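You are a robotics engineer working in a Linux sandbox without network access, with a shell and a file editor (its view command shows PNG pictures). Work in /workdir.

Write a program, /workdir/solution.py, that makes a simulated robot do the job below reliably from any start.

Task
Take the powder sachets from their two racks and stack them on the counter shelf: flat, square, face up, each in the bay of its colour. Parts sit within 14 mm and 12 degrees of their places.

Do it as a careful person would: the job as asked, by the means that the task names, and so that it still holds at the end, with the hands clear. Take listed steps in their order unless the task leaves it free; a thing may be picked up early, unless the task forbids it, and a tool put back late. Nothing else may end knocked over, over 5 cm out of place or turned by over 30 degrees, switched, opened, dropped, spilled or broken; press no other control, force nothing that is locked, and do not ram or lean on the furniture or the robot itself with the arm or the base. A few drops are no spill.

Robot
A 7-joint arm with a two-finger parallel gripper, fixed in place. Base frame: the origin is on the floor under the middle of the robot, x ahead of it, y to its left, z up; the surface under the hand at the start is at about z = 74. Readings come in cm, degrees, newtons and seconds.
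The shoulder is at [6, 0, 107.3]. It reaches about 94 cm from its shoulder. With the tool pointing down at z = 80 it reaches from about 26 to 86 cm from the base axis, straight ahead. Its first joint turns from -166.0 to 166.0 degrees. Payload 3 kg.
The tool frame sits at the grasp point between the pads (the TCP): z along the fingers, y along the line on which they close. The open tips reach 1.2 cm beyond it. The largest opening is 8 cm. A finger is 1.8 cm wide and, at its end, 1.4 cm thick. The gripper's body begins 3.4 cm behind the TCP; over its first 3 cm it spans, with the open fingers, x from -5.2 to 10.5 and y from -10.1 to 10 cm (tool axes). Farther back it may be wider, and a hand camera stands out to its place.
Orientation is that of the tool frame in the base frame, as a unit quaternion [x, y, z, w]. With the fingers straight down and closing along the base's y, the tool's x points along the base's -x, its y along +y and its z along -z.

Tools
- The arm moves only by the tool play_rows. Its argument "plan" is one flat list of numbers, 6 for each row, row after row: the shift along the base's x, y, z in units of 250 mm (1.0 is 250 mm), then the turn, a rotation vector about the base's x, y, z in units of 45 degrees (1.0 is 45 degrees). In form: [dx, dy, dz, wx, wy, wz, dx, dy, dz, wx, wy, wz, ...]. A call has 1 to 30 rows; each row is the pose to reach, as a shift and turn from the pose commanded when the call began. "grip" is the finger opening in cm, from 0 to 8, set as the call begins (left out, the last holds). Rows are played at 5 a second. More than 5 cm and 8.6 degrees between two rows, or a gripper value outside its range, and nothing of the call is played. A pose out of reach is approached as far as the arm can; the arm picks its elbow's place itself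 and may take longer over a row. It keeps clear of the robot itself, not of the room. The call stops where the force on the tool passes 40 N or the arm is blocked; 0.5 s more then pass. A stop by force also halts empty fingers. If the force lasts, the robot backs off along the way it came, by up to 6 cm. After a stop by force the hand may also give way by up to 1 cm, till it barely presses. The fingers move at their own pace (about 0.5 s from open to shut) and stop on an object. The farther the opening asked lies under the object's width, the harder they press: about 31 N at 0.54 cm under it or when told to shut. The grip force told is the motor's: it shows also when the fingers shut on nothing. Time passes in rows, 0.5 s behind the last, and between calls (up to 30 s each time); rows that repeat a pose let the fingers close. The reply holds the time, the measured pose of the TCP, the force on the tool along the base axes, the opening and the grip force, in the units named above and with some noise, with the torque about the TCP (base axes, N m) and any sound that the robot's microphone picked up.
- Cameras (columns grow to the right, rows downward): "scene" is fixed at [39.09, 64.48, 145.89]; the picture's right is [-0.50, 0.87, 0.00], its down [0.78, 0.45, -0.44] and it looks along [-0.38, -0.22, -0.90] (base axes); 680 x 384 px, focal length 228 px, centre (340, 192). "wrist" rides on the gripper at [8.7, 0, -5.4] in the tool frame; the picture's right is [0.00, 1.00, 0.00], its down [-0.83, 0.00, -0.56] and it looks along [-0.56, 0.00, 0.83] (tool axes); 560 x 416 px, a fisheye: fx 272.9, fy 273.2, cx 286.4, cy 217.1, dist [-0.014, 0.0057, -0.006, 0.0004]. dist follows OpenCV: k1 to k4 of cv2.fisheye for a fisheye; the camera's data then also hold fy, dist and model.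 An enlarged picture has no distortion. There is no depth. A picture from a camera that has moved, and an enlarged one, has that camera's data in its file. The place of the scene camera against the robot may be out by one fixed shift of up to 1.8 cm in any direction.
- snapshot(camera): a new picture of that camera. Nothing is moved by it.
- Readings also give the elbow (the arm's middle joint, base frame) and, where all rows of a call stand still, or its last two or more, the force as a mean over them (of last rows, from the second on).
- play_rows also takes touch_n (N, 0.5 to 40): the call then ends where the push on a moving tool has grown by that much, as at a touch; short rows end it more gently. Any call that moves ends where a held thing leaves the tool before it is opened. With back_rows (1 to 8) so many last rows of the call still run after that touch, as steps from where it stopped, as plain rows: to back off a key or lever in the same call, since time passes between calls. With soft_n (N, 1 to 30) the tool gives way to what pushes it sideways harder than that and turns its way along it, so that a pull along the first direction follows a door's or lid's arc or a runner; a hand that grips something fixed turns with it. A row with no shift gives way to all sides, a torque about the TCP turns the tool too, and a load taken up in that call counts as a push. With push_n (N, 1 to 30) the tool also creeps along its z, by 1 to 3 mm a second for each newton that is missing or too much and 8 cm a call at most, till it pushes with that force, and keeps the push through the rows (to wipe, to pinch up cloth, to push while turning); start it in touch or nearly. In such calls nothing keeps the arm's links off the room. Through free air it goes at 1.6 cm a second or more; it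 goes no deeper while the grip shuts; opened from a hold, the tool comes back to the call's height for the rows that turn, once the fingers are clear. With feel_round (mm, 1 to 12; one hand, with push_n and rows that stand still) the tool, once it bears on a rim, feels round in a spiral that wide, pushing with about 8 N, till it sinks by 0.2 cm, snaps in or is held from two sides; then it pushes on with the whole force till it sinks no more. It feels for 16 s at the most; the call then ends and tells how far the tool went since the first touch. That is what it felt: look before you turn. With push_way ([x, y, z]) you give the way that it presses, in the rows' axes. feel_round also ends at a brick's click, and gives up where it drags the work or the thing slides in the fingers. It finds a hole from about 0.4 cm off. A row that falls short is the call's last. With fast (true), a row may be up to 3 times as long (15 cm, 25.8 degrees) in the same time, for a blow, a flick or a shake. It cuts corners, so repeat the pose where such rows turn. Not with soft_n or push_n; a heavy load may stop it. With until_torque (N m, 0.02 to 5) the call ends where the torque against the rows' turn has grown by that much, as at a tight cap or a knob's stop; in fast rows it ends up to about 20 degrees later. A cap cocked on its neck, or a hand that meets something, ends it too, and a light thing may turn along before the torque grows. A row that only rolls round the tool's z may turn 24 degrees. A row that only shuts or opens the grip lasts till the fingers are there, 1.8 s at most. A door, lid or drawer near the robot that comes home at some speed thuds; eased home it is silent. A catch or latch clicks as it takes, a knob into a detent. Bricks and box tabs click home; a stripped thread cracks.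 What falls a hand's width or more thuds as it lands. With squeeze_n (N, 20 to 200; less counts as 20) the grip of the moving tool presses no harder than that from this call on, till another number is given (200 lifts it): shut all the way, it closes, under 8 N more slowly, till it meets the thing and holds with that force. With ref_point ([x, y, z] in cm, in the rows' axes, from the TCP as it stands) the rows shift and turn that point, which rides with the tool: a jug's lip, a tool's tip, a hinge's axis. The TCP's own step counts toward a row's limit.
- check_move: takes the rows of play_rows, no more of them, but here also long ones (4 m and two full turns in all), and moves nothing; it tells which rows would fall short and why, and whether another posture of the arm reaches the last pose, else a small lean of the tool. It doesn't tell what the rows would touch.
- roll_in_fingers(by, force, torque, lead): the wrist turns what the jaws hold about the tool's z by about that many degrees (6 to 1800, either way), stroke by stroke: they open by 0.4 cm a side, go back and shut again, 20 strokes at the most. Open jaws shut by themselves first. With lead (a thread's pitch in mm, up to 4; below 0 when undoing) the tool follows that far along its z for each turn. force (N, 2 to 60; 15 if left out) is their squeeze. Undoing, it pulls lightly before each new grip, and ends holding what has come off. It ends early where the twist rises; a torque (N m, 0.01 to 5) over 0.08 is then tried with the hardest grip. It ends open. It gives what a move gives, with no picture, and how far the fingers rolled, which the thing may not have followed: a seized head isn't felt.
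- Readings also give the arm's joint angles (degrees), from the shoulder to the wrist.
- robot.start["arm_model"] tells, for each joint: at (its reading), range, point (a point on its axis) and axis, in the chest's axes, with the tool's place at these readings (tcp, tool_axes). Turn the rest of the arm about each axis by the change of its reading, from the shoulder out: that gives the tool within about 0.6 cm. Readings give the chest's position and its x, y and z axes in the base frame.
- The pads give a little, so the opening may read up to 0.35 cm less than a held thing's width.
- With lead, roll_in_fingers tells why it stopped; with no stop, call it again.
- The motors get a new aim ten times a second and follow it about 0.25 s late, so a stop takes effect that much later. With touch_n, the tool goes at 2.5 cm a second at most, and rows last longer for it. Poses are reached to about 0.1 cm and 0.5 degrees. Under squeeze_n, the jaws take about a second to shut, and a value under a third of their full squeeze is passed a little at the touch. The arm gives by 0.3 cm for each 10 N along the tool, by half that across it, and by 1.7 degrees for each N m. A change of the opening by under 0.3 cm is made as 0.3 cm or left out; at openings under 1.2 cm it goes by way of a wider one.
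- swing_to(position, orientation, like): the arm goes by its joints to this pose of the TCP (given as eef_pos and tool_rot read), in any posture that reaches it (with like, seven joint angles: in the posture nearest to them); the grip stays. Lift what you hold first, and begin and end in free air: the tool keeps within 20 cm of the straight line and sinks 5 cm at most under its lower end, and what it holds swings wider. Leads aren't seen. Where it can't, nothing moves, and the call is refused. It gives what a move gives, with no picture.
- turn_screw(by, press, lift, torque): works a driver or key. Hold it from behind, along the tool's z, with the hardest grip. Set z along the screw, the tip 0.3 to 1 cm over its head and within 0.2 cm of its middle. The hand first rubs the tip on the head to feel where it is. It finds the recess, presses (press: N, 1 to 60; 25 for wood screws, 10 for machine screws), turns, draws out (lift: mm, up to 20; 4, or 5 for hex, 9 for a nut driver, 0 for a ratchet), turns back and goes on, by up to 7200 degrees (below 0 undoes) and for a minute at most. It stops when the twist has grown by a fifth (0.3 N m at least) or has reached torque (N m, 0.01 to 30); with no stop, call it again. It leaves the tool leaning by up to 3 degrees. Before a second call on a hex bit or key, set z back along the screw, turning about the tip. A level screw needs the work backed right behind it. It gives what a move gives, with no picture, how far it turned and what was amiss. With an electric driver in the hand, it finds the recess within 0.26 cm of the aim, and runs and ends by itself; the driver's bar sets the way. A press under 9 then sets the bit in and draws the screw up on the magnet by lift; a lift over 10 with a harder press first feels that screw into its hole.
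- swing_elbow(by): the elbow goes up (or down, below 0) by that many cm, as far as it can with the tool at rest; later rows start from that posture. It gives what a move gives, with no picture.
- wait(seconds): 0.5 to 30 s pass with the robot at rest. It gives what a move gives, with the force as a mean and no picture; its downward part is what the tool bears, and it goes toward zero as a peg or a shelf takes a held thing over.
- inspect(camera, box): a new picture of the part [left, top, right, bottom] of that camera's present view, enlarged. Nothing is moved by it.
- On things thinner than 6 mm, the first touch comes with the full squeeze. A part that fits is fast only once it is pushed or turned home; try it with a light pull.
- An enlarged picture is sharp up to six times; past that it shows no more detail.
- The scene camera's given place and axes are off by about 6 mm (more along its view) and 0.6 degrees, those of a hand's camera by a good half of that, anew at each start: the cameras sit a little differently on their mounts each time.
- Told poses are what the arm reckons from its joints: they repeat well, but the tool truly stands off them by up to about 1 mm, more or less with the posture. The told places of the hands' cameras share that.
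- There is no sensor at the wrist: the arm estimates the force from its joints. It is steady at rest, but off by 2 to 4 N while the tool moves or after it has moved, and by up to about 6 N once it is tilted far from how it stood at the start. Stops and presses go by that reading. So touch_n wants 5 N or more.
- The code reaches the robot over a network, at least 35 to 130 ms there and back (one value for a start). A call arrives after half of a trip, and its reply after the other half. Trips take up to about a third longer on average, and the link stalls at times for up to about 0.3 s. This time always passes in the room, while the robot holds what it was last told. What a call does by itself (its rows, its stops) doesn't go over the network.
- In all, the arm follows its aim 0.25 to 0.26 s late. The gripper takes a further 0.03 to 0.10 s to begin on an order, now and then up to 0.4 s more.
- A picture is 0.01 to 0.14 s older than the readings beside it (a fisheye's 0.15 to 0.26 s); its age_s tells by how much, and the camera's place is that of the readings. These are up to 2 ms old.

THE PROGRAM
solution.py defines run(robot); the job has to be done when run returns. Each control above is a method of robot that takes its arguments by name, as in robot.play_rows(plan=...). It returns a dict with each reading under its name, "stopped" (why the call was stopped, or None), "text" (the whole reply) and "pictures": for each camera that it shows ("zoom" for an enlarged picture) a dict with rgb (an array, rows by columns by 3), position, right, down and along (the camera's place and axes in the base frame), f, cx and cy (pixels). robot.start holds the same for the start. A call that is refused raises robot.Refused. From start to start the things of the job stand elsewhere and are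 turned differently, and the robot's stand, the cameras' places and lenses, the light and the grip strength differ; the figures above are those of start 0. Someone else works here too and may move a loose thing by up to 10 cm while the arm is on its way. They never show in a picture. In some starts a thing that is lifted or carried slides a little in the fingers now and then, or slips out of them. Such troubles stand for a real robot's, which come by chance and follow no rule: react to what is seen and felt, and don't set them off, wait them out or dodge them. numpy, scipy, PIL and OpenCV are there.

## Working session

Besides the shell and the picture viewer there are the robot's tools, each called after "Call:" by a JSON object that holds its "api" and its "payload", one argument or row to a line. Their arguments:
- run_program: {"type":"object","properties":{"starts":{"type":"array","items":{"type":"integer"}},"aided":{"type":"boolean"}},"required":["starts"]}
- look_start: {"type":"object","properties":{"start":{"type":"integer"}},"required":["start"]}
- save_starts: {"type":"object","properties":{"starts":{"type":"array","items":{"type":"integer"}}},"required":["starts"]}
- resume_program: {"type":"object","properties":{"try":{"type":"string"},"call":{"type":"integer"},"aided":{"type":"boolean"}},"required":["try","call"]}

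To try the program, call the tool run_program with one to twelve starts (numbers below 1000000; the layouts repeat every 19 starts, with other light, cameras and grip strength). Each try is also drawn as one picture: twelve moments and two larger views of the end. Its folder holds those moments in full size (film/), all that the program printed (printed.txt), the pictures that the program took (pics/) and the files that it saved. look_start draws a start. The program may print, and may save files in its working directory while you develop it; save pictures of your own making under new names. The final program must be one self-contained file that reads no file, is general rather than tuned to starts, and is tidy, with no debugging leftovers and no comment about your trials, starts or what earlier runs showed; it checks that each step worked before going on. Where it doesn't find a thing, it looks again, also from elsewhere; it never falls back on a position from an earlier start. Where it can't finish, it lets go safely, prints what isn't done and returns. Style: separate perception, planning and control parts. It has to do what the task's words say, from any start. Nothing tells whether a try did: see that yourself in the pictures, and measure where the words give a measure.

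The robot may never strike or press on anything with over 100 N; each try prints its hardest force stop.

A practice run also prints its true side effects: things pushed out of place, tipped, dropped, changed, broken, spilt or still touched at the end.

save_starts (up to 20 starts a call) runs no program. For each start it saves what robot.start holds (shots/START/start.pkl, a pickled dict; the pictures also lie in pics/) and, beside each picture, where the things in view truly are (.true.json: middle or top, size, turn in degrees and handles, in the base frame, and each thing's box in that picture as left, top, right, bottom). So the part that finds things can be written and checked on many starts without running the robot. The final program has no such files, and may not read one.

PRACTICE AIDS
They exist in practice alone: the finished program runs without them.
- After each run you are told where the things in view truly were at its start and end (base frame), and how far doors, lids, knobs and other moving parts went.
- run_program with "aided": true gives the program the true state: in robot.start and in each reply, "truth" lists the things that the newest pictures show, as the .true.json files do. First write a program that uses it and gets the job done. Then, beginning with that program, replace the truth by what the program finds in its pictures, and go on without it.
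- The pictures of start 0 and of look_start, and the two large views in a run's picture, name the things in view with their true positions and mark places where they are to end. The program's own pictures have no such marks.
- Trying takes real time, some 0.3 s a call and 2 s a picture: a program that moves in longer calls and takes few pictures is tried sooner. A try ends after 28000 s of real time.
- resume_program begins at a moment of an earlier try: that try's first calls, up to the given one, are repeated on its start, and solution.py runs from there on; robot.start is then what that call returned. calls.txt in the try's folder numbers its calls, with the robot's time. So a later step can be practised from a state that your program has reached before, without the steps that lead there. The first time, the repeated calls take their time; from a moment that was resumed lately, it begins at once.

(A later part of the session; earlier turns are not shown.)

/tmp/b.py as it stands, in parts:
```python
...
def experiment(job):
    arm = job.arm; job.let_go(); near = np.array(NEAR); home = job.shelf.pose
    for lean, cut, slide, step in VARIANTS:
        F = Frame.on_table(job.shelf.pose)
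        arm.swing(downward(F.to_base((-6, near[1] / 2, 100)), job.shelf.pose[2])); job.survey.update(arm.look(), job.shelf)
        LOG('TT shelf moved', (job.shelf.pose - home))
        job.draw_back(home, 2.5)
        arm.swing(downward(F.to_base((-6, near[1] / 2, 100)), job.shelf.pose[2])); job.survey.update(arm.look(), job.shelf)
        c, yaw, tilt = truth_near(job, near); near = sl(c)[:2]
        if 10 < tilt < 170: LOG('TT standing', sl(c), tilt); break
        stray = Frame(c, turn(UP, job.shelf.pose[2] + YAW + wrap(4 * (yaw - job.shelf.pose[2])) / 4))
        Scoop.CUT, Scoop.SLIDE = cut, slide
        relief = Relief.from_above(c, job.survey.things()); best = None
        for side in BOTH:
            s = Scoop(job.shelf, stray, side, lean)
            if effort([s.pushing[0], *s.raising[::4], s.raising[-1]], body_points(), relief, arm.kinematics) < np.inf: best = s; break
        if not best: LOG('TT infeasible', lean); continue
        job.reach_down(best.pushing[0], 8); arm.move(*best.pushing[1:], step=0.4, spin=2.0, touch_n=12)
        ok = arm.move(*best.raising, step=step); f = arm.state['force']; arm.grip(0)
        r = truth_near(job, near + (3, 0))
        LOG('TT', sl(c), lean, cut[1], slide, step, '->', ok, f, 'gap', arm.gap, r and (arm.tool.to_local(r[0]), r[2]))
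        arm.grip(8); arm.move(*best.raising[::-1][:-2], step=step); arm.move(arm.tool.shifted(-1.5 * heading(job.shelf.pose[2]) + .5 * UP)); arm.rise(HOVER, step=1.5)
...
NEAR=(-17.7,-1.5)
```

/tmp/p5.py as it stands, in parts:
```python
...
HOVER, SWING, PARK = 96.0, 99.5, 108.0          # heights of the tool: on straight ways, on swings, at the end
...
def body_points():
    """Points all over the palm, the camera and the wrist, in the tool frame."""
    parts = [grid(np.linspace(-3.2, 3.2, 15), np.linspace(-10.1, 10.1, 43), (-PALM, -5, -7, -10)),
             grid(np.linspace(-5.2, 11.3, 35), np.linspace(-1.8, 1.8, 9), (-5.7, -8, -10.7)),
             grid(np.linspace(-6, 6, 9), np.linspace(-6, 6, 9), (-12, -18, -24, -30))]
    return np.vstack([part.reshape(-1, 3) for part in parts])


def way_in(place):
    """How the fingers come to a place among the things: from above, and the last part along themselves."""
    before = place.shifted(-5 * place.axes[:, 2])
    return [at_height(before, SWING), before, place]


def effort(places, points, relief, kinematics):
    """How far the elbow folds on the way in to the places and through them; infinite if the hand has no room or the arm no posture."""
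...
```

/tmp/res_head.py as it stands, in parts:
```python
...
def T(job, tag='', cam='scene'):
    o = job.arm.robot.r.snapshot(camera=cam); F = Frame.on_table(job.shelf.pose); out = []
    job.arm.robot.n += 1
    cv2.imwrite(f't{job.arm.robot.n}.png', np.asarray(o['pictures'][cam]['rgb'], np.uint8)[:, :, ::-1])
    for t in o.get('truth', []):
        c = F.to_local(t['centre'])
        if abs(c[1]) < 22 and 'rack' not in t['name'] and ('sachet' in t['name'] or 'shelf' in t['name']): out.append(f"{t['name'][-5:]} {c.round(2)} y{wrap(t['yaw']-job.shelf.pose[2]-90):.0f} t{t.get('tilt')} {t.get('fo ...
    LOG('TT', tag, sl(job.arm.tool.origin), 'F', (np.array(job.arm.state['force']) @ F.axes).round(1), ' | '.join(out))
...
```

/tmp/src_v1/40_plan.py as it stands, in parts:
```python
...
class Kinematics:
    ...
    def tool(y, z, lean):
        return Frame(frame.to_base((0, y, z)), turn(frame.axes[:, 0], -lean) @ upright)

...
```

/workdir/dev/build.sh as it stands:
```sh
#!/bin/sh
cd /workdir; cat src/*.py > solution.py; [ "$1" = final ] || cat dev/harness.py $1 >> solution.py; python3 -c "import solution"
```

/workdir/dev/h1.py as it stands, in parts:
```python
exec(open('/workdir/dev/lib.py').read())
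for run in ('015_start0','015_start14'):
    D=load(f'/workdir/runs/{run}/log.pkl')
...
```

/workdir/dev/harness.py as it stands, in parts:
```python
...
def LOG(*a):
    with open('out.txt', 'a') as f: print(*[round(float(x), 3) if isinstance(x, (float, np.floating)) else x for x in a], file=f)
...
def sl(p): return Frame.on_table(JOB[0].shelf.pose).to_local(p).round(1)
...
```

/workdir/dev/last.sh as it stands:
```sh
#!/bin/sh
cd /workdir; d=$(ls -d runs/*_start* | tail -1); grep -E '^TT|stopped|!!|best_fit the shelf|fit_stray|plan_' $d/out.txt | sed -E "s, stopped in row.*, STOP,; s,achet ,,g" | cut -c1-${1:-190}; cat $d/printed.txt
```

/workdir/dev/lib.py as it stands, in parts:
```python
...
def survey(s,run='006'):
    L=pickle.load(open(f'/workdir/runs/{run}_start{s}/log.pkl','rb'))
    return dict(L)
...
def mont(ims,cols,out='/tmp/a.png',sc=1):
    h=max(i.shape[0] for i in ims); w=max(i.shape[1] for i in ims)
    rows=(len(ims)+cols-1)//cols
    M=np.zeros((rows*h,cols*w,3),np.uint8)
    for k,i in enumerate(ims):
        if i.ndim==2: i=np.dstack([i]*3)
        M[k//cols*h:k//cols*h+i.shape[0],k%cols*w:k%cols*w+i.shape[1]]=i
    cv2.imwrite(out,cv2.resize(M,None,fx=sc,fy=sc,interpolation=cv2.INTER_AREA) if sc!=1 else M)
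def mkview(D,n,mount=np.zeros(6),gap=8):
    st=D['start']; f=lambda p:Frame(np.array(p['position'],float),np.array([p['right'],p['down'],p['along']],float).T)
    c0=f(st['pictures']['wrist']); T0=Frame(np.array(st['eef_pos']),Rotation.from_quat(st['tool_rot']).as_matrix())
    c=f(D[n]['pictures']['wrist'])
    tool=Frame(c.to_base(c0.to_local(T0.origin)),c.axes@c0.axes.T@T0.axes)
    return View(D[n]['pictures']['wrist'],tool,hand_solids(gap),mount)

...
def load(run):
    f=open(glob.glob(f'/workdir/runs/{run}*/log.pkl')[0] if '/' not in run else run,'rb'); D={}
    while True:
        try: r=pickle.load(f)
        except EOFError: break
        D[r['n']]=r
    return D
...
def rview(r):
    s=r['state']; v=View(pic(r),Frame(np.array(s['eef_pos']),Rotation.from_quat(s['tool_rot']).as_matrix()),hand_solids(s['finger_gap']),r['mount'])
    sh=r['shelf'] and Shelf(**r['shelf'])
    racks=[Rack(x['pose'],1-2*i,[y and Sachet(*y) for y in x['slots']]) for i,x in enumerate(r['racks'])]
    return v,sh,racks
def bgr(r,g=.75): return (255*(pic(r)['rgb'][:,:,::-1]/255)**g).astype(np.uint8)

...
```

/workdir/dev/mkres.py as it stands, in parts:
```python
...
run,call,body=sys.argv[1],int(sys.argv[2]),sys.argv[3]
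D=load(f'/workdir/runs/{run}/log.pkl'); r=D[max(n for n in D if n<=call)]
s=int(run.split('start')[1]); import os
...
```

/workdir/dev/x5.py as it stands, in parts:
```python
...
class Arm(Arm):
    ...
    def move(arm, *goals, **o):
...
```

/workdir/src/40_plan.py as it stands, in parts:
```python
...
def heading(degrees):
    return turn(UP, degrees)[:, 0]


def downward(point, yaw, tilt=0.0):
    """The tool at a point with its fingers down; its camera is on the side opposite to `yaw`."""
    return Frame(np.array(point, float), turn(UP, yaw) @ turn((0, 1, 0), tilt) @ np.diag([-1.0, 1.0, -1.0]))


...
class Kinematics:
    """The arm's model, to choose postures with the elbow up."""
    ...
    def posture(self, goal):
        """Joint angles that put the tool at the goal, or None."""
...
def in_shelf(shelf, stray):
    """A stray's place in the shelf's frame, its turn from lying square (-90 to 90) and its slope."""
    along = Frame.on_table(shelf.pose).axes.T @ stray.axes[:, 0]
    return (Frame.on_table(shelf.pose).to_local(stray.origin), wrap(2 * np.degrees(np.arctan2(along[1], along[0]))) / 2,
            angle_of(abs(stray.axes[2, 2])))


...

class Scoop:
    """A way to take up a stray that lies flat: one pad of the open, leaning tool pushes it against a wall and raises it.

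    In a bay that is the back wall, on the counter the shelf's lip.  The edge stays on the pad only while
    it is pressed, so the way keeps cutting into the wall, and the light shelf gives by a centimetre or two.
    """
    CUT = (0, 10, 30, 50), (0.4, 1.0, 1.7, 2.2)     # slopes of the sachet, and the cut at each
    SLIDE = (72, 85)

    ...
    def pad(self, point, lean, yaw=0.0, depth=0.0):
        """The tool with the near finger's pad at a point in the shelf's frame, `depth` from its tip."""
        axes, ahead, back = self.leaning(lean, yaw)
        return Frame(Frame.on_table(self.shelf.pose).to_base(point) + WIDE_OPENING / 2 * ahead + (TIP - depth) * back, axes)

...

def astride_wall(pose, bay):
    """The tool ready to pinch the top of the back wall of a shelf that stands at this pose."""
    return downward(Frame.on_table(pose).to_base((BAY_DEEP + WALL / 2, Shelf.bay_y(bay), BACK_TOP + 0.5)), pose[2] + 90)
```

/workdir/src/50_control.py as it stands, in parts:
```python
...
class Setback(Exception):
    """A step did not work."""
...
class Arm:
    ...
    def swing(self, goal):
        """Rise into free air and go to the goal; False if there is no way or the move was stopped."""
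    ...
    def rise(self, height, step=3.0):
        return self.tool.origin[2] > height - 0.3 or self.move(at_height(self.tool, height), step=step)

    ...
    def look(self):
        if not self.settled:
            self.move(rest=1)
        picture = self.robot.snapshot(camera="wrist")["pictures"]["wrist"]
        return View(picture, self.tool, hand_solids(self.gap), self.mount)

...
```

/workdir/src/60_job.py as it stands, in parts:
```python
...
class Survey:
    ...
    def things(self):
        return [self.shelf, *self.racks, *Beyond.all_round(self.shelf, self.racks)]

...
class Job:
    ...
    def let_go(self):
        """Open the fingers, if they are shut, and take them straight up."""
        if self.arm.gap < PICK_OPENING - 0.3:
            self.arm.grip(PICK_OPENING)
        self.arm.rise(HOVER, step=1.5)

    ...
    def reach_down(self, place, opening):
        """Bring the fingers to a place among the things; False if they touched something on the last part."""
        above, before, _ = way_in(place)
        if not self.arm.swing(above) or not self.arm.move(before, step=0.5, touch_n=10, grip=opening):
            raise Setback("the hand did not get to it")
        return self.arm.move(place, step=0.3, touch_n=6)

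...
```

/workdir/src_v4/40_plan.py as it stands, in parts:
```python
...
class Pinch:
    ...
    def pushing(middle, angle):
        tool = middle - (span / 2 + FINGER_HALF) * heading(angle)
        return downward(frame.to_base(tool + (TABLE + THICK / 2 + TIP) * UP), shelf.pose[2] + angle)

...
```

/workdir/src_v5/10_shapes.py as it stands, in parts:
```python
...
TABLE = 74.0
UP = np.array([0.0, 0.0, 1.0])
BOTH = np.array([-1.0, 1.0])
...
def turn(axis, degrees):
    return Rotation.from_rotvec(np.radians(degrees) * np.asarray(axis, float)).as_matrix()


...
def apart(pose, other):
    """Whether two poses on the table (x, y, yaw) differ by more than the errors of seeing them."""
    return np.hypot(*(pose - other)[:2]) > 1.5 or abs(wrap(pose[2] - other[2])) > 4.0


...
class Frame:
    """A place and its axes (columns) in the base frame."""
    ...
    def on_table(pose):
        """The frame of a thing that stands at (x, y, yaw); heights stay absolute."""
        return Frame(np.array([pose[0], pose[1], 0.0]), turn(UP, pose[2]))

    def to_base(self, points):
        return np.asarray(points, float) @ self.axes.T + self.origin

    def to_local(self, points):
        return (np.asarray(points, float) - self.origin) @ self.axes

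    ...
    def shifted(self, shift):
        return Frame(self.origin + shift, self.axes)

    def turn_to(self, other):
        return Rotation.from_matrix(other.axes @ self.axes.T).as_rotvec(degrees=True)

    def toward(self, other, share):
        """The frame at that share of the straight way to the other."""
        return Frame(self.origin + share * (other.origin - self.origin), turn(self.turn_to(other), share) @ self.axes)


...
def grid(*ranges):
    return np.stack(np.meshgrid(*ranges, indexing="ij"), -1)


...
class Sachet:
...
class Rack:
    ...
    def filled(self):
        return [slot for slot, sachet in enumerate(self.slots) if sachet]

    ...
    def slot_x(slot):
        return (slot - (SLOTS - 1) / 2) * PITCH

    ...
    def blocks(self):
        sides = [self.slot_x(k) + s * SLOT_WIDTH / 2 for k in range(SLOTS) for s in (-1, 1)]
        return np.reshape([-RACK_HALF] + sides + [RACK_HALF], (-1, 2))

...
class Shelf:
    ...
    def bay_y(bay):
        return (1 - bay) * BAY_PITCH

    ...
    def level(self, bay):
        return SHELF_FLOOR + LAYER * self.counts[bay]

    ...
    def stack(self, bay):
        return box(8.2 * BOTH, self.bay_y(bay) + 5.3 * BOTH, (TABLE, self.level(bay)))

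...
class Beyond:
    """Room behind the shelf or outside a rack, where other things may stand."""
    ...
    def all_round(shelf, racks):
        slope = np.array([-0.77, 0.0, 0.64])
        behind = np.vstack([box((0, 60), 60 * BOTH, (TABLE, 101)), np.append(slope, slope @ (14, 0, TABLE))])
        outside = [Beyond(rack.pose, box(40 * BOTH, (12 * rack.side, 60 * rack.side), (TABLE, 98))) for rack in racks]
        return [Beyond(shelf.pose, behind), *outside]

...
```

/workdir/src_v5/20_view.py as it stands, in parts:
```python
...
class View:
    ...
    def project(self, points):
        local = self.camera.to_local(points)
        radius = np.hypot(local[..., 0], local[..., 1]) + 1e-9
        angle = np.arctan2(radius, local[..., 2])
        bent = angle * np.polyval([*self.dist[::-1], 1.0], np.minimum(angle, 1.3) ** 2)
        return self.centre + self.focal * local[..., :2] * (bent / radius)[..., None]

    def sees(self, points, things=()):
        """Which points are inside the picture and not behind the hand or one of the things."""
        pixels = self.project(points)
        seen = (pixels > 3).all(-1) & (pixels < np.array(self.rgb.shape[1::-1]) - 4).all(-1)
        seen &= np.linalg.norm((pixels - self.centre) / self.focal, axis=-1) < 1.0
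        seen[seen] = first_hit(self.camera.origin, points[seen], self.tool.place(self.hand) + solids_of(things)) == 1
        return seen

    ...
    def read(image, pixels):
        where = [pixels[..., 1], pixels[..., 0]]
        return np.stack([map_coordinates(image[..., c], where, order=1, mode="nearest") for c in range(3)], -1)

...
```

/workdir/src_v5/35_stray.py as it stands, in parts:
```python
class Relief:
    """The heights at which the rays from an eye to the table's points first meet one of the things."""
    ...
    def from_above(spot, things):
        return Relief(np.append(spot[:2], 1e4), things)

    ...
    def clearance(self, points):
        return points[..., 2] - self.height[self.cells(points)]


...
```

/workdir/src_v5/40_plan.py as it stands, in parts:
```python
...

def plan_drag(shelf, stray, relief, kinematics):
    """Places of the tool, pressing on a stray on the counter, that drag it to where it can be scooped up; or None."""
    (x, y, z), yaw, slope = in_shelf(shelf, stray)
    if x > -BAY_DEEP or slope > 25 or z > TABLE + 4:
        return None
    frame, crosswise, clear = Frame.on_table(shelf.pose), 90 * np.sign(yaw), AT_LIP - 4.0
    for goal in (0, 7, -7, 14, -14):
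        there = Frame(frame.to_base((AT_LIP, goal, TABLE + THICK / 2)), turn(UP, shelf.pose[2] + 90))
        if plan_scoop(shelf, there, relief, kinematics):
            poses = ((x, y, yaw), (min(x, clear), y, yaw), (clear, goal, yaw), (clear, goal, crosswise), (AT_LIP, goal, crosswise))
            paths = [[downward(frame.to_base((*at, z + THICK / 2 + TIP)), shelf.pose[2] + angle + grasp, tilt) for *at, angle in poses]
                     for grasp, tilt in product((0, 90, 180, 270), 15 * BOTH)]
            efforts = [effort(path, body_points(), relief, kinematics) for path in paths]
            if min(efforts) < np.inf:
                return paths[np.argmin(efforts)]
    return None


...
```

```bash
cd /workdir; python3 - <<'E'
import re
# back to the v5 scoop and the diagonal carry
new=open('src/40_plan.py').read(); old=open('src_v5/40_plan.py').read()
a,b=old.index('class Scoop'),old.index('def plan_drag')
c,d=new.index('class Scoop'),new.index('def astride_wall')
new=new[:c]+old[a:b]+new[d:]
open('src/40_plan.py','w').write(new)
E
cat > dev/sim.py <<'E'
# my own rough model of the workplace, from measured sizes; for trying plans quickly
exec(open('/workdir/dev/lib.py').read())
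import mujoco, os
LAYOUTS=pickle.load(open('/workdir/dev/layouts.pkl','rb'))
START=pickle.load(open('/workdir/shots/0/start.pkl','rb')); KIN=Kinematics(START)
PAR=dict(mu=.5,pad=1.0,mass=.06,shelf=.7,rack=1.5,imp=10,tc=.004,edge=-24.5,seam=.05,wood=.5,dt=.002)
def quat(R): return np.roll(Rotation.from_matrix(R).as_quat(),1)
def S(v): return ' '.join(f'{x:.6f}' for x in np.ravel(v))
def gbox(x,y,z,extra=''):
    r=np.array([x,y,z],float)/100; return f'<geom type="box" pos="{S(r.mean(1))}" size="{S(np.abs(np.diff(r))/2)}" {extra}/>'
def body(name,F,inner,free=True,extra=''): return f'<body name="{name}" pos="{S(F.origin/100)}" quat="{S(quat(F.axes))}" {extra}>{"<freejoint/>" if free else ""}{inner}</body>'
class Refused(Exception): pass
class World:
    Refused=Refused
    def __init__(s,shelf,racks,tool,stray,held=False,**par):
        P=s.P=dict(PAR,**par); s.shelf0=shelf; F=Frame.on_table(shelf.pose)
        v=[(a*7.75,b*4.8,c*P['seam']) for a in BOTH for b in BOTH for c in BOTH]+[(a*4.65,b*3.2,c*.7) for a in BOTH for b in BOTH for c in BOTH]
        s.verts=np.array(v)
        dv=[(x,y,z) for y in (-.3,.3) for x,z in ((-8.6,74.8),(-8.6,76.5),(1.7,84.3),(8.6,84.3),(8.6,74.8))]
        sach=f'<geom type="mesh" mesh="s" mass="{P["mass"]}" friction="{P["mu"]}" rgba=".9 .5 .1 1"/>'
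        w=f'friction="{P["wood"]}"'; m=lambda k:f'mass="{k}" {w}'
        sh=gbox((-9.2,9.2),(-18.3,18.3),(74,74.8),m(P['shelf']*.5))+gbox((-9.2,-8.6),(-18.3,18.3),(74.8,76.5),m(P['shelf']*.04))+gbox((8.6,9.2),(-18.3,18.3),(74.8,85),m(P['shelf']*.22))
        sh+=''.join(f'<geom type="mesh" mesh="d" pos="0 {y/100} 0" {m(P["shelf"]*.06)}/>' for y in (-18,-6,6,18))
        B=[body('table',F,gbox((P['edge'],60),(-150,55),(70,74),w),False),body('shelf',F,sh)]
        for i,r in enumerate(racks):
            g=''.join(gbox(x,(-8.15,8.15),(74,79.5),w) for x in r.blocks())+gbox((-16.3,16.3),(-8.15,8.15),(74,74.5),w)
            g+=''.join(f'<geom type="mesh" mesh="s" pos="{r.slot_x(k)/100} 0 .793" xyaxes="0 1 0 0 0 1" friction="{P["mu"]}"/>' for k in r.filled())
            B.append(body(f'rack{i}',Frame.on_table(r.pose),g,False))
        rnd=np.random.default_rng(P.get('seed',0)); s.stack=[]
        for b in range(3):
            for k in range(shelf.counts[b]):
                f=Frame(F.to_base((rnd.normal(0,.3),shelf.bay_y(b)-.6+rnd.normal(0,.15),74.8+.7+1.4*k)),F.axes)
                free=k>=shelf.counts[b]-P.get('loose',2); B.append(body(f'k{b}{k}',f,sach,free)); s.stack.append((b,k))
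        B.append(body('stray',stray,sach))
        fing=''
        for i,sg in enumerate((1,-1)):
            g=gbox((-.85,.85),(0,sg*.3),(-.6,1.2),f'mass=".01" friction="{P["pad"]} .02" condim="4" contype="2" conaffinity="1"')
            g+=gbox((-.9,.9),(sg*.08,sg*1.4),(-.6,1.2),'mass=".02" friction=".1" contype="2" conaffinity="1"')+gbox((-1,1),(sg*.1,sg*2.5),(-3.4,-.6),'mass=".02" friction=".1" contype="2" conaffinity="1"')
            fing+=f'<body name="f{i}" gravcomp="1"><joint name="f{i}" type="slide" axis="0 {sg} 0" range="0 .04" damping="40" armature=".3"/>{g}</body>'
        hand=gbox((-3.2,3.2),(-10.1,10.1),(-10,-3.4),'mass="1" friction=".1" contype="2" conaffinity="1"')+gbox((-5.2,11.3),(-1.8,1.8),(-10.7,-5.7),'mass=".1" friction=".1" contype="2" conaffinity="1"')+fing
        B.append(body('hand',tool,hand,extra='gravcomp="1"'))
        xml=f'''<mujoco><option timestep="{P['dt']}" cone="elliptic" impratio="{P['imp']}" integrator="implicitfast"/>
<default><geom solref="{P['tc']} 1" solimp=".95 .99 .001"/></default>
<asset><mesh name="s" vertex="{S(np.array(v)/100)}"/><mesh name="d" vertex="{S(np.array(dv)/100)}"/></asset>
<worldbody><geom type="plane" size="3 3 1"/>{''.join(B)}</worldbody>
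<equality><joint joint1="f0" joint2="f1" solref=".004 1"/></equality>
<actuator><position joint="f0" kp="6000" forcerange="-35 35"/><position joint="f1" kp="6000" forcerange="-35 35"/></actuator></mujoco>'''
        s.m=mujoco.MjModel.from_xml_string(xml); s.d=mujoco.MjData(s.m); s.hb=s.m.body('hand').id
        a=s.m.jnt_dofadr[s.m.body('hand').jntadr[0]]; s.hv=slice(a,a+6); s.m.dof_armature[a:a+3]=3; s.m.dof_armature[a+3:a+6]=.1
        s.m.dof_damping[a:a+3]=300; s.m.dof_damping[a+3:a+6]=3
        s.fq=[s.m.joint(f'f{i}').qposadr[0] for i in (0,1)]
        s.cmd=s.aim=tool; s.want=0 if held else 8; s.open=1.4 if held else 8; s.d.qpos[s.fq]=s.open/200; s.q=KIN.posture(tool)
        s.force=np.zeros(3); s.peak=0; s.watch=None; s.drop_at=None; s.n=0
        mujoco.mj_forward(s.m,s.d)
        if held:
            s.m.opt.gravity[2]=0; s.tick(tool,8); s.m.opt.gravity[2]=-9.81
        s.tick(tool,5); s.start=dict(START,**s.reading())
    def frame(s,name): b=s.d.body(name); return Frame(b.xpos*100,b.xmat.reshape(3,3).copy())
    def pose(s,name='shelf'):
        f=s.frame(name); return np.array([*f.origin[:2],np.degrees(np.arctan2(f.axes[1,0],f.axes[0,0]))])
    def tick(s,goal,n):
        """n times 20 ms toward the goal; the aim lags"""
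        c0=s.cmd; d=s.d; rv=np.radians(c0.turn_to(goal)); R0=Rotation.from_matrix(c0.axes); ns=int(round(.02/s.P['dt']))
        ap=s.aim.origin/100; aq=quat(s.aim.axes); e=np.zeros(3); q0=quat(c0.axes); loc=c0.axes.T@rv
        for k in range(n):
            p=(c0.origin+(goal.origin-c0.origin)*(k+1)/n)/100; q=q0.copy(); mujoco.mju_quatIntegrate(q,loc,(k+1)/n)
            if s.drop_at is not None and d.time>=s.drop_at: s.slipping=d.time+.35; s.drop_at=None
            want=1.8 if d.time<getattr(s,'slipping',-1) else s.want
            s.open+=np.clip(want-s.open,-.32,.32); d.ctrl[:]=s.open/200
            for j in range(2):
                ap=ap+(p-ap)*.06; mujoco.mju_subQuat(e,q,aq); mujoco.mju_quatIntegrate(aq,e,.06)
                s.force=5000*(d.xpos[s.hb]-ap); mujoco.mju_subQuat(e,aq,d.xquat[s.hb])
                d.qfrc_applied[s.hv]=(*-s.force,*(34*e)); mujoco.mj_step(s.m,d,ns//2)
        s.cmd=goal; s.aim=Frame(ap*100,Rotation.from_quat(np.roll(aq,-1)).as_matrix())
        s.force=s.force+300*d.qvel[s.hv][:3]; s.peak=max(s.peak,np.linalg.norm(s.force))
        if s.watch: s.watch(s)
    def reading(s,stopped=None):
        t=s.frame('hand'); q=KIN.posture(t) if not s.P.get('nokin') else None
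        if q is not None: s.q=q
        return {'eef_pos':t.origin,'tool_rot':Rotation.from_matrix(t.axes).as_quat(),'finger_gap':max(0,s.d.qpos[s.fq].sum()*100),'grip_force':abs(s.d.actuator_force[0]),'force':s.force,'stopped':stopped,'joint angles':s.q}
    def gripped(s): return s.want==0 and s.d.qpos[s.fq].sum()*100>.3 and s.open<.1
    def play_rows(s,plan,grip=None,touch_n=None,fast=False,**kw):
        if grip is not None: s.want=grip
        c0=s.cmd; stop=None; held=s.gripped() and abs(s.d.actuator_force[0])>8; s.n+=1
        for row in np.reshape(plan,(-1,6)):
            goal=Frame(c0.origin+25*row[:3],turn(row[3:],45)@c0.axes); a=s.cmd
            parts=max(2,int(np.linalg.norm(goal.origin-a.origin)/.25+.999)) if touch_n else 2
            for k in range(parts):
                s.tick(a.toward(goal,(k+1)/parts),5)
                if np.linalg.norm(s.force)>(touch_n or 40): stop='force'
                if held and s.d.qpos[s.fq].sum()*100<.2: stop='left'
                if stop: break
            if stop: break
        if stop=='force': s.tick(s.cmd,3); s.cmd=s.aim=s.frame('hand')
        s.tick(s.cmd,30)
        return s.reading(stop)
    def swing_to(s,position,orientation,like):
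        goal=Frame(np.array(position),Rotation.from_quat(orientation).as_matrix())
        if s.gripped(): s.tick(goal,150); s.tick(goal,30)
        else:
            a=s.m.jnt_qposadr[s.m.body('hand').jntadr[0]]; s.d.qpos[a:a+7]=(*goal.origin/100,*quat(goal.axes)); s.d.qvel[s.hv]=0; s.cmd=s.aim=goal; mujoco.mj_forward(s.m,s.d); s.tick(goal,3)
        return s.reading()
    def local(s,name='stray'):
        sh=Shelf(s.pose()); f=s.frame(name); c,yaw,slope=in_shelf(sh,f); return c,yaw,slope,int(np.sign(f.axes[2,2]))
    def say(s,name='stray'):
        c,yaw,slope,up=s.local(name); return f'{c.round(1)} y{yaw:.0f} s{slope:.0f} {"up" if up>0 else "dn"}'
def scene(layout,counts,left=None):
    L=LAYOUTS[layout]; shelf=Shelf(np.array(L['shelf']['pose']),L['shelf']['colours'],list(counts))
    racks=[Rack(np.array(x['pose']),1-2*i,[Sachet(*y) for y in x['slots']]) for i,x in enumerate(L['racks'])]
    return shelf,racks
def lying(shelf,x,y,yaw,z=TABLE+.7,down=False):
    F=Frame.on_table(shelf.pose); return Frame(F.to_base((x,y,z)),F.axes@turn(UP,yaw)@turn((1,0,0),180*down))
class TrueSurvey(Survey):
    """the survey, told from the model with some noise"""
    def __init__(s,arm,w,shelf,racks,rnd): s.arm,s.w,s.shelf,s.racks,s.rnd=arm,w,shelf,racks,rnd; s.err=rnd.normal(0,(.06,.06,.1))
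    def update(s,view,thing):
        if thing is s.shelf: thing.pose=s.w.pose()+s.err
        return True
    def confirm(s,thing):
        b=thing.pose; s.update(None,thing)
        if apart(b,thing.pose): raise Setback('moved')
    def approach(s,thing,place): s.arm.swing(place); s.confirm(thing)
    def find_stray(s,colour,spot):
        s.update(None,s.shelf); f=s.w.frame('stray')
        if f.origin[2]<70: return None
        return Frame(f.origin+s.rnd.normal(0,(.2,.2,.2)),turn(s.rnd.normal(0,2.,3),1)@f.axes)
    def stack_grown(s,bay):
        c,yaw,slope,up=s.w.local(); return up>0 and slope<8 and abs(yaw)<15 and abs(c[0])<3 and abs(c[1]-s.shelf.bay_y(bay))<2 and abs(c[2]-s.shelf.level(bay)-.6)<1
def make_job(w,shelf,racks,seed=0,cls=None):
    job=(cls or Job)(w); job.arm.look=lambda:None; job.survey=TrueSurvey(job.arm,w,shelf,racks,np.random.default_rng(seed)); job.in_order=lambda b:True
    return job
E
cat > dev/s1.py <<'E'
exec(open('/workdir/dev/sim.py').read())
# the long-edge scoop on the counter as measured on the robot: seam went 0.78 .87 1.0 1.25 lost
for par in ({},dict(imp=1),dict(pad=.6),dict(tc=.01),dict(tc=.02,imp=1),dict(mu=.3,wood=.3,shelf=1.)):
    shelf,racks=scene(10,(1,1,1)); stray=lying(shelf,-14.2,-1,90)
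    w=World(shelf,racks,downward(stray.origin+25*UP,45),stray,**par); job=make_job(w,shelf,racks); arm=job.arm
    s=Scoop(shelf,stray,-1,11); t=time.time()
    job.reach_down(s.pushing[0],8); arm.move(*s.pushing[1:],step=.4,spin=2,touch_n=12); a0=0; out=[]
    edge=lambda a:(s.wall+np.interp(a,(0,10,30,60,90),(.4,1,1.8,2.6,3))-9.6*np.cos(np.radians(a)),s.y,74+max(.7-1.5*np.tan(np.radians(a)),0)+9.6*np.sin(np.radians(a)))
    for a1 in (0,12,24,36,48,60):
        arm.move(*[s.pad(edge(a),11,depth=.38) for a in np.linspace(a0,a1,4)],step=1.5); a0=a1
        f=w.frame('stray'); p=min((f.to_base((0,k*4.8,0)) for k in BOTH),key=lambda p:p@heading(45))
        out.append(f'{w.local()[2]:.0f}:{arm.tool.to_local(p)[1:].round(2)}')
    print(par,*out,round(time.time()-t,1),round(w.d.time))
E
python3 dev/s1.py
```

```text
{} 0:[-4.01  0.78] 11:[-4.    0.74] 24:[-3.99  0.89] 37:[-3.98  0.76] 52:[-3.95  0.3 ] 66:[-3.83  0.39] 1.1 24
{'imp': 1} 1:[-4.01  0.65] 14:[-4.    0.34] 30:[-3.98 -0.14] 44:[-3.96 -0.29] 57:[-3.95 -0.13] 73:[-3.59 -0.01] 0.8 24
{'pad': 0.6} 0:[-4.01  0.77] 11:[-4.01  0.72] 26:[-3.98  0.55] 41:[-3.96  0.14] 54:[-3.95  0.15] 69:[-3.74  0.21] 1.0 24
{'tc': 0.01} 0:[-4.04  0.76] 11:[-4.03  0.7 ] 23:[-4.02  0.58] 39:[-3.98  0.36] 53:[-3.95  0.21] 67:[-3.78  0.28] 0.9 24
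{'tc': 0.02, 'imp': 1} 2:[-4.06  0.53] 18:[-4.02 -0.05] 33:[-3.98 -0.53] 46:[-3.97 -0.52] 59:[-3.89 -0.34] 76:[-3.48 -0.12] 0.7 24Traceback (most recent call last):
  File "/workdir/dev/s1.py", line 5, in <module>
    w=World(shelf,racks,downward(stray.origin+25*UP,45),stray,**par); job=make_job(w,shelf,racks); arm=job.arm
TypeError: World.__init__() got multiple values for argument 'shelf'
```

```bash
cd /workdir; cat > /tmp/t.py <<'E'
exec(open('/workdir/dev/lib.py').read())
import os
ims=[];done=set()
for d in sorted(glob.glob('runs/02[01]_start*')+glob.glob('runs/045_start*')+glob.glob('runs/01[5-9]_start*')):
    s=int(d.split('start')[1])%19
    if s in done: continue
    D=load(d+'/log.pkl'); best=None
    for n,r in D.items():
        if not r['shelf'] or 'wrist' not in r['pictures']: continue
        sh=Shelf(**r['shelf']); F=Frame.on_table(sh.pose); c=F.to_local(r['pictures']['wrist']['position'])
        if abs(c[1])<14 and c[0]<-5: best=r;break
    if best is None: continue
    v,sh,racks=rview(best); F=Frame.on_table(sh.pose)
    P=F.to_base(grid(np.arange(-36,-8,.1),np.arange(-20,20,.1),[74.])[:,:,0])
    im=v.read(v.rgb,v.project(P))*v.sees(P)[...,None]
    im=(255*(im[:,:,::-1]/255)**.7).astype(np.uint8).copy()
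    for x in (-30,-25,-20): cv2.line(im,(0,int((x+36)*10)),(25,int((x+36)*10)),(0,0,255),1)
    cv2.putText(im,str(s),(30,20),0,.7,(0,255,255),2); ims.append(im); done.add(s)
mont(ims,5,sc=.7)
E
python3 /tmp/t.py
```

```text
(no output)
```

View /tmp/a.png

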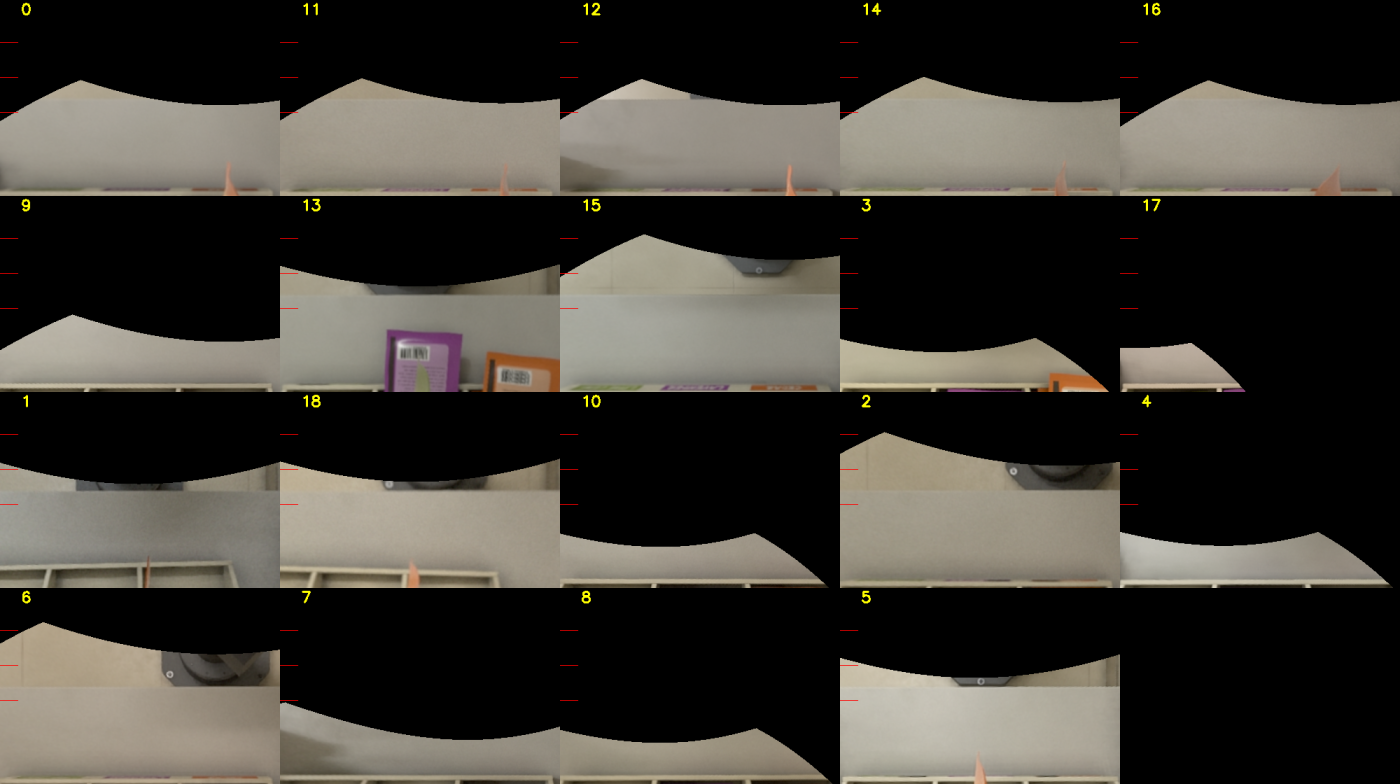

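```bash
cd /workdir; sed -i 's/edge=-24.5/edge=-22./; s/shelf=.7,rack=1.5/heavy=.7/; s/P\[.shelf.\]/P["heavy"]/g' dev/sim.py; sed -i "s/P\[\"heavy\"\]\*.06/P['heavy']*.06/" dev/sim.py; cat > dev/z5.py <<'E'
def truth_near(job, near):
    o = job.arm.robot.r.snapshot(camera='wrist'); job.arm.robot.n += 1; F = Frame.on_table(job.shelf.pose)
    c = [(np.linalg.norm(F.to_local(t['centre'])[:2] - near), t) for t in o['truth'] if 'powder' in t['name'] and np.linalg.norm(F.to_local(t['centre'])[:2] - near) < 6.5]
    if not c: return None
    t = min(c, key=lambda x: x[0])[1]
    return np.array(t['centre']), t['yaw'], t.get('tilt')
def experiment(job):
    arm = job.arm; job.let_go(); near = np.array(NEAR); home = job.shelf.pose
    for lean, margin, cut in VARIANTS:
        F = Frame.on_table(job.shelf.pose)
        arm.swing(downward(F.to_base((-6, near[1] / 2, 100)), job.shelf.pose[2])); job.survey.update(arm.look(), job.shelf)
        LOG('TT shelf moved', job.shelf.pose - home); F = Frame.on_table(job.shelf.pose)
        c, yaw, tilt = truth_near(job, near); near = sl(c)[:2]
        if 10 < tilt < 170: return LOG('TT standing', sl(c), tilt)
        s = Scoop(job.shelf, lying_(F, near), 1, lean); y = near[1]
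        edge = lambda a: (-9.2 + np.interp(a, (0, 10, 45, 80), cut) - 15.5 * np.cos(np.radians(a)), y, 74 + max(.7 - 3.1 * np.tan(np.radians(a)), 0) + 15.5 * np.sin(np.radians(a)))
        ef = []
        for s.side in BOTH:
            ef.append(effort([s.pad(np.add(edge(0), (-2, 0, 0)), lean, depth=margin)] + [s.pad(edge(a), lean, depth=margin) for a in (0, 20, 40, 60)], body_points(), Relief.from_above(c, job.survey.things()), arm.kinematics))
        LOG('TT efforts', ef); s.side = BOTH[np.argmin(ef)]
        if min(ef) == np.inf: continue
        job.reach_down(s.pad(np.add(edge(0), (near[0] + 16.95 - 1.5, 0, 0)), lean, depth=margin), 8); a0 = 0
        for a1 in (0, 10, 20, 30, 40, 50, 60, 90 - lean):
            ok = arm.move(*[s.pad(edge(a), lean, depth=np.interp(a + lean, (65, 90), (margin, 3.0))) for a in np.linspace(a0, a1, 4)], step=1.0); a0 = a1
            r = truth_near(job, near + (7.75 * (1 - np.cos(np.radians(a1))), 0))
            if not r: LOG('TT unseen'); continue
            c, yaw, tilt = r; loc = F.to_local(c); tilt = min(tilt, 180 - tilt); t = np.radians(tilt); seam = F.to_base(loc + 7.75 * np.array([-np.cos(t), 0, np.sin(t)]))
            LOG('TT', a1, ok, loc, tilt, 'seam', arm.tool.to_local(seam), (np.array(arm.state['force']) @ F.axes).round(1))
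            if tilt < 1 and a1: break
        for a in (60, 45, 30, 15, 0): arm.move(s.pad(edge(a), lean, depth=np.interp(a + lean, (65, 90), (margin, 3.0))), step=1.5)
        arm.move(arm.tool.shifted(-1.5 * F.axes[:, 0])); arm.rise(HOVER, step=1.5)
def lying_(F, near): return Frame(F.to_base((*near, 74.7)), F.axes)
E
(cat dev/z5.py; echo "NEAR=(-17.2,11); VARIANTS=[(20,1.2,(.1,.4,.9,.9)),(30,1.2,(.0,.1,.2,.2))]") > /tmp/b.py; python3 dev/mkres.py 045_start8 282 /tmp/b.py; grep -n '#28[0-3] ' runs/045_start8/out.txt | cut -c1-120
```

```text
343:   #280 swing 489.3 [22.83, 49.42, 103.06] F [0.0, -1.3, -0.9] g 2.25 0.0 q [17, -3, 54, 127, 3, 55, 114] 
344:   #282 pic
347:   #283 swing 493.0 [22.84, 43.74, 103.07] F [0.1, 0.1, -0.3] g 2.25 0.1 q [68, -11, 1, 137, 0, 53, 24] 
```

Call:
{"api": "resume_program", "payload": {
  "try": "045_start8",
  "call": 282,
  "aided": true
}}

```text
start 8: the program ran to its end; ended at 497 s after 8 calls; force stops 0; side effects: none; picture: runs/052_start8/film.png
truly, at the start (base frame, cm): washing powder sachet middle [4.6, 53.6, 79.3], turned 0.0 degrees; washing powder sachet middle [7.3, 55.9, 79.3], turned 0.0 degrees; washing powder sachet middle [9.9, 58.2, 79.3], turned 0.0 degrees; washing powder sachet middle [12.6, 60.4, 79.3], turned 0.0 degrees; washing powder sachet middle [15.3, 62.7, 79.3], turned 0.0 degrees; washing powder sachet middle [17.9, 65.0, 79.3], turned 0.0 degrees; washing powder sachet middle [20.6, 67.3, 79.3], turned 0.0 degrees; washing powder sachet middle [23.2, 69.5, 79.3], turned 0.0 degrees; washing powder sachet middle [25.9, 71.8, 79.3], turned 0.0 degrees; washing powder sachet middle [54.1, 2.5, 79.3], turned 0.0 degrees; washing powder sachet middle [56.4, 5.2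, 79.3], turned 0.0 degrees; washing powder sachet middle [58.6, 7.9, 79.3], turned 0.0 degrees; washing powder sachet middle [60.8, 10.6, 79.3], turned 0.0 degrees; washing powder sachet middle [63.0, 13.4, 79.3], turned 0.0 degrees; washing powder sachet middle [65.3, 16.1, 79.3], turned 0.0 degrees; washing powder sachet middle [67.5, 18.8, 79.3], turned 0.0 degrees
truly, at the end (base frame, cm): washing powder sachet middle [32.8, 47.7, 78.4], turned -46.0 degrees; washing powder sachet middle [21.0, 34.9, 74.7], turned 133.0 degrees; washing powder sachet middle [9.9, 58.2, 79.3], turned -141.0 degrees; washing powder sachet middle [41.2, 38.6, 77.0], turned -45.0 degrees; washing powder sachet middle [32.9, 47.4, 77.0], turned -45.0 degrees; washing powder sachet middle [17.9, 65.0, 79.3], turned -141.0 degrees; washing powder sachet middle [32.8, 47.4, 75.5], turned -45.0 degrees; washing powder sachet middle [23.2, 69.5, 79.3], turned -141.0 degrees; washing powder sachet middle [41.1, 39.1, 75.5], turned -45.0 degrees; washing powder sachet middle [54.2, 2.6, 79.3], turned 90.0 degrees; washing powder sachet middle [33.6, 47.8, 82.8], turned -45.0 degrees; washing powder sachet middle [58.6, 8.0, 79.3], turned 90.0 degrees; washing powder sachet middle [32.9, 47.5, 81.3], turned -45.0 degrees; washing powder sachet middle [63.0, 13.3, 79.3], turned 90.0 degrees; washing powder sachet middle [65.3, 16.1, 79.3], turned 90.0 degrees; washing powder sachet middle [49.9, 30.7, 75.5], turned -45.0 degrees
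```

```bash
cd /workdir; dev/last.sh 150 | grep -v best_fit
```

```text
TT shelf moved [0.02 0.01 0.07]
TT efforts [inf, inf]
TT shelf moved [0.02 0.01 0.07]
TT efforts [inf, inf]
```

```bash
cd /workdir; cat > /tmp/t.py <<'E'
exec(open('/workdir/dev/sim.py').read())
print(KIN.low,KIN.high)
for lay in (12,4,3,8,7,5):
  shelf,racks=scene(lay,(1,1,1)); F=Frame.on_table(shelf.pose); rel=Relief.from_above(F.origin,[shelf,*racks,*Beyond.all_round(shelf,racks)])
  print('layout',lay,F.to_local([6,0,0])[:2].round())
  for lean in (10,20,30):
    row=[]
    for y in (-14,-7,0,7,14):
        s=Scoop(shelf,lying(shelf,-17,y,0),1,lean); o=''
        edge=lambda a:(-9.2-15.5*np.cos(np.radians(a)),y,74.3+15.5*np.sin(np.radians(a)))
        for s.side in BOTH:
            p=s.pad(np.add(edge(0),(-1.5,0,0)),lean,depth=1.2); P=way_in(p)+[s.pad(edge(a),lean,depth=1.2) for a in (30,60)]
            Q=[KIN.posture(x) for x in P]
            o+=''.join('c' if rel.clearance(x.to_base(body_points())).min()<.2 else '.' if q is not None else 'K' for x,q in zip(P,Q))+(f'{Q[2][3]:.0f}' if Q[2] is not None else '---')+' '
        row.append(o)
    print('  ',lean,'| '.join(row))
E
python3 /tmp/t.py
```

```text
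[-158.  -93. -158.   12. -158.  -27. -203.] [158.  93. 158. 168. 158. 173. 113.]
layout 12 [-41.  -9.]
   10 KK..K168 KKKKK--- | KKKKK--- KKK.K--- | K.KKK--- K...K168 | K.K..--- KK...164 | ...K.168 ...K.168 
   20 KKKK.--- KKKKK--- | KKKKK--- KKKK.--- | KKK..--- KKK..--- | K.K..--- K...K167 | K....160 K....160 
   30 KKcK.--- KKcKK--- | KKcKK--- KKcKK--- | KKcK.--- KKcK.--- | K.c.K--- KKc..168 | KKc.K163 KKc..163 
layout 4 [-46.  -4.]
   10 K.KK.--- KKKK.--- | K.KK.--- KKKK.--- | KKKKK--- K.K..--- | K.KKK--- K.KK.--- | ..K..--- .....168 
   20 K...K167 KKKKK--- | KKK..--- KKKK.--- | KKKKK--- KKK..--- | K.KK.--- K....166 | KKK..--- K....160 
   30 KKc..168 KKcK.--- | KKcK.--- KKcK.--- | KKcKK--- KKcK.--- | KKcKK--- KKc..168 | KKcK.--- K.c..163 
layout 3 [-47.  -8.]
   10 K.KK.--- K.KK.--- | KKKKK--- K.KK.--- | KKKKK--- K.KK.--- | K.KK.--- K.K..--- | ....K164 .....166 
   20 K.K..--- KKK..--- | KKKKK--- KKK.K--- | KKKKK--- K.K..--- | KKKK.--- K.K..--- | KKK.K--- .....168 
   30 KKc..--- KKcK.--- | KKcKK--- KKcK.--- | KKcKK--- KKc.K--- | KKcK.--- KKc..164 | K.c..--- K.c..158 
layout 8 [-52.  -3.]
   10 .....168 .....168 | ..K..--- ..K..--- | KKKK.--- ..K..--- | KK.K.168 .....168 | ....K164 .....165 
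   20 K.K..--- K.K..--- | K.K..--- K.K..--- | KKKK.--- K.K..--- | KKKK.--- K.K..--- | .KK.K--- ..K..--- 
   30 K.c..--- KKc..--- | KKcK.--- KKcK.--- | KKcKK--- KKcK.--- | KKcKK--- K.cK.--- | KKcK.--- K.c..--- 
layout 7 [-57.   2.]
   10 .....159 .....159 | .....163 .....163 | .....165 .....165 | .K...164 .....164 | .....161 .....161 
   20 .....162 .....162 | .KK..--- .KK..--- | KKK..--- KKK..--- | KKK..--- .KK..--- | ..K..--- ..K..--- 
   30 K.c..--- K.c..--- | KKcK.--- KKcK.--- | KKcK.--- KKcK.--- | KKcK.--- KKcK.--- | KKc..--- K.c..--- 
layout 5 [-62.  -3.]
   10 .....154 .....154 | .....157 .....157 | .....157 .....157 | .....155 .....155 | .....151 .....151 
   20 .....158 .....158 | ..K..--- ..K..--- | ..K..--- ..K..--- | .....158 .....158 | .....154 .....154 
   30 .Kc..--- .Kc..--- | .KcK.--- .KcK.--- | KKcK.--- .KcK.--- | KKc..--- .Kc..--- | .Kc..--- .Kc..--- 
```

```bash
cd /workdir; cat > /tmp/t.py <<'E'
exec(open('/workdir/dev/lib.py').read())
ims=[]
for run,n in (('021_start21',116),('021_start23',105),('021_start23',144),('021_start28',186),('015_start0',212),('015_start12',137),('015_start9',70),('013_start9',160)):
    D=load(f'runs/{run}/log.pkl'); ks=[k for k in D if k>=n and 'wrist' in D[k]['pictures']]
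    if not ks: continue
    im=bgr(D[ks[0]]).copy(); cv2.putText(im,f'{run} {ks[0]}',(5,20),0,.7,(0,255,255),2); ims.append(im)
mont(ims,4,sc=.62)
E
python3 /tmp/t.py
```

```text
(no output)
```

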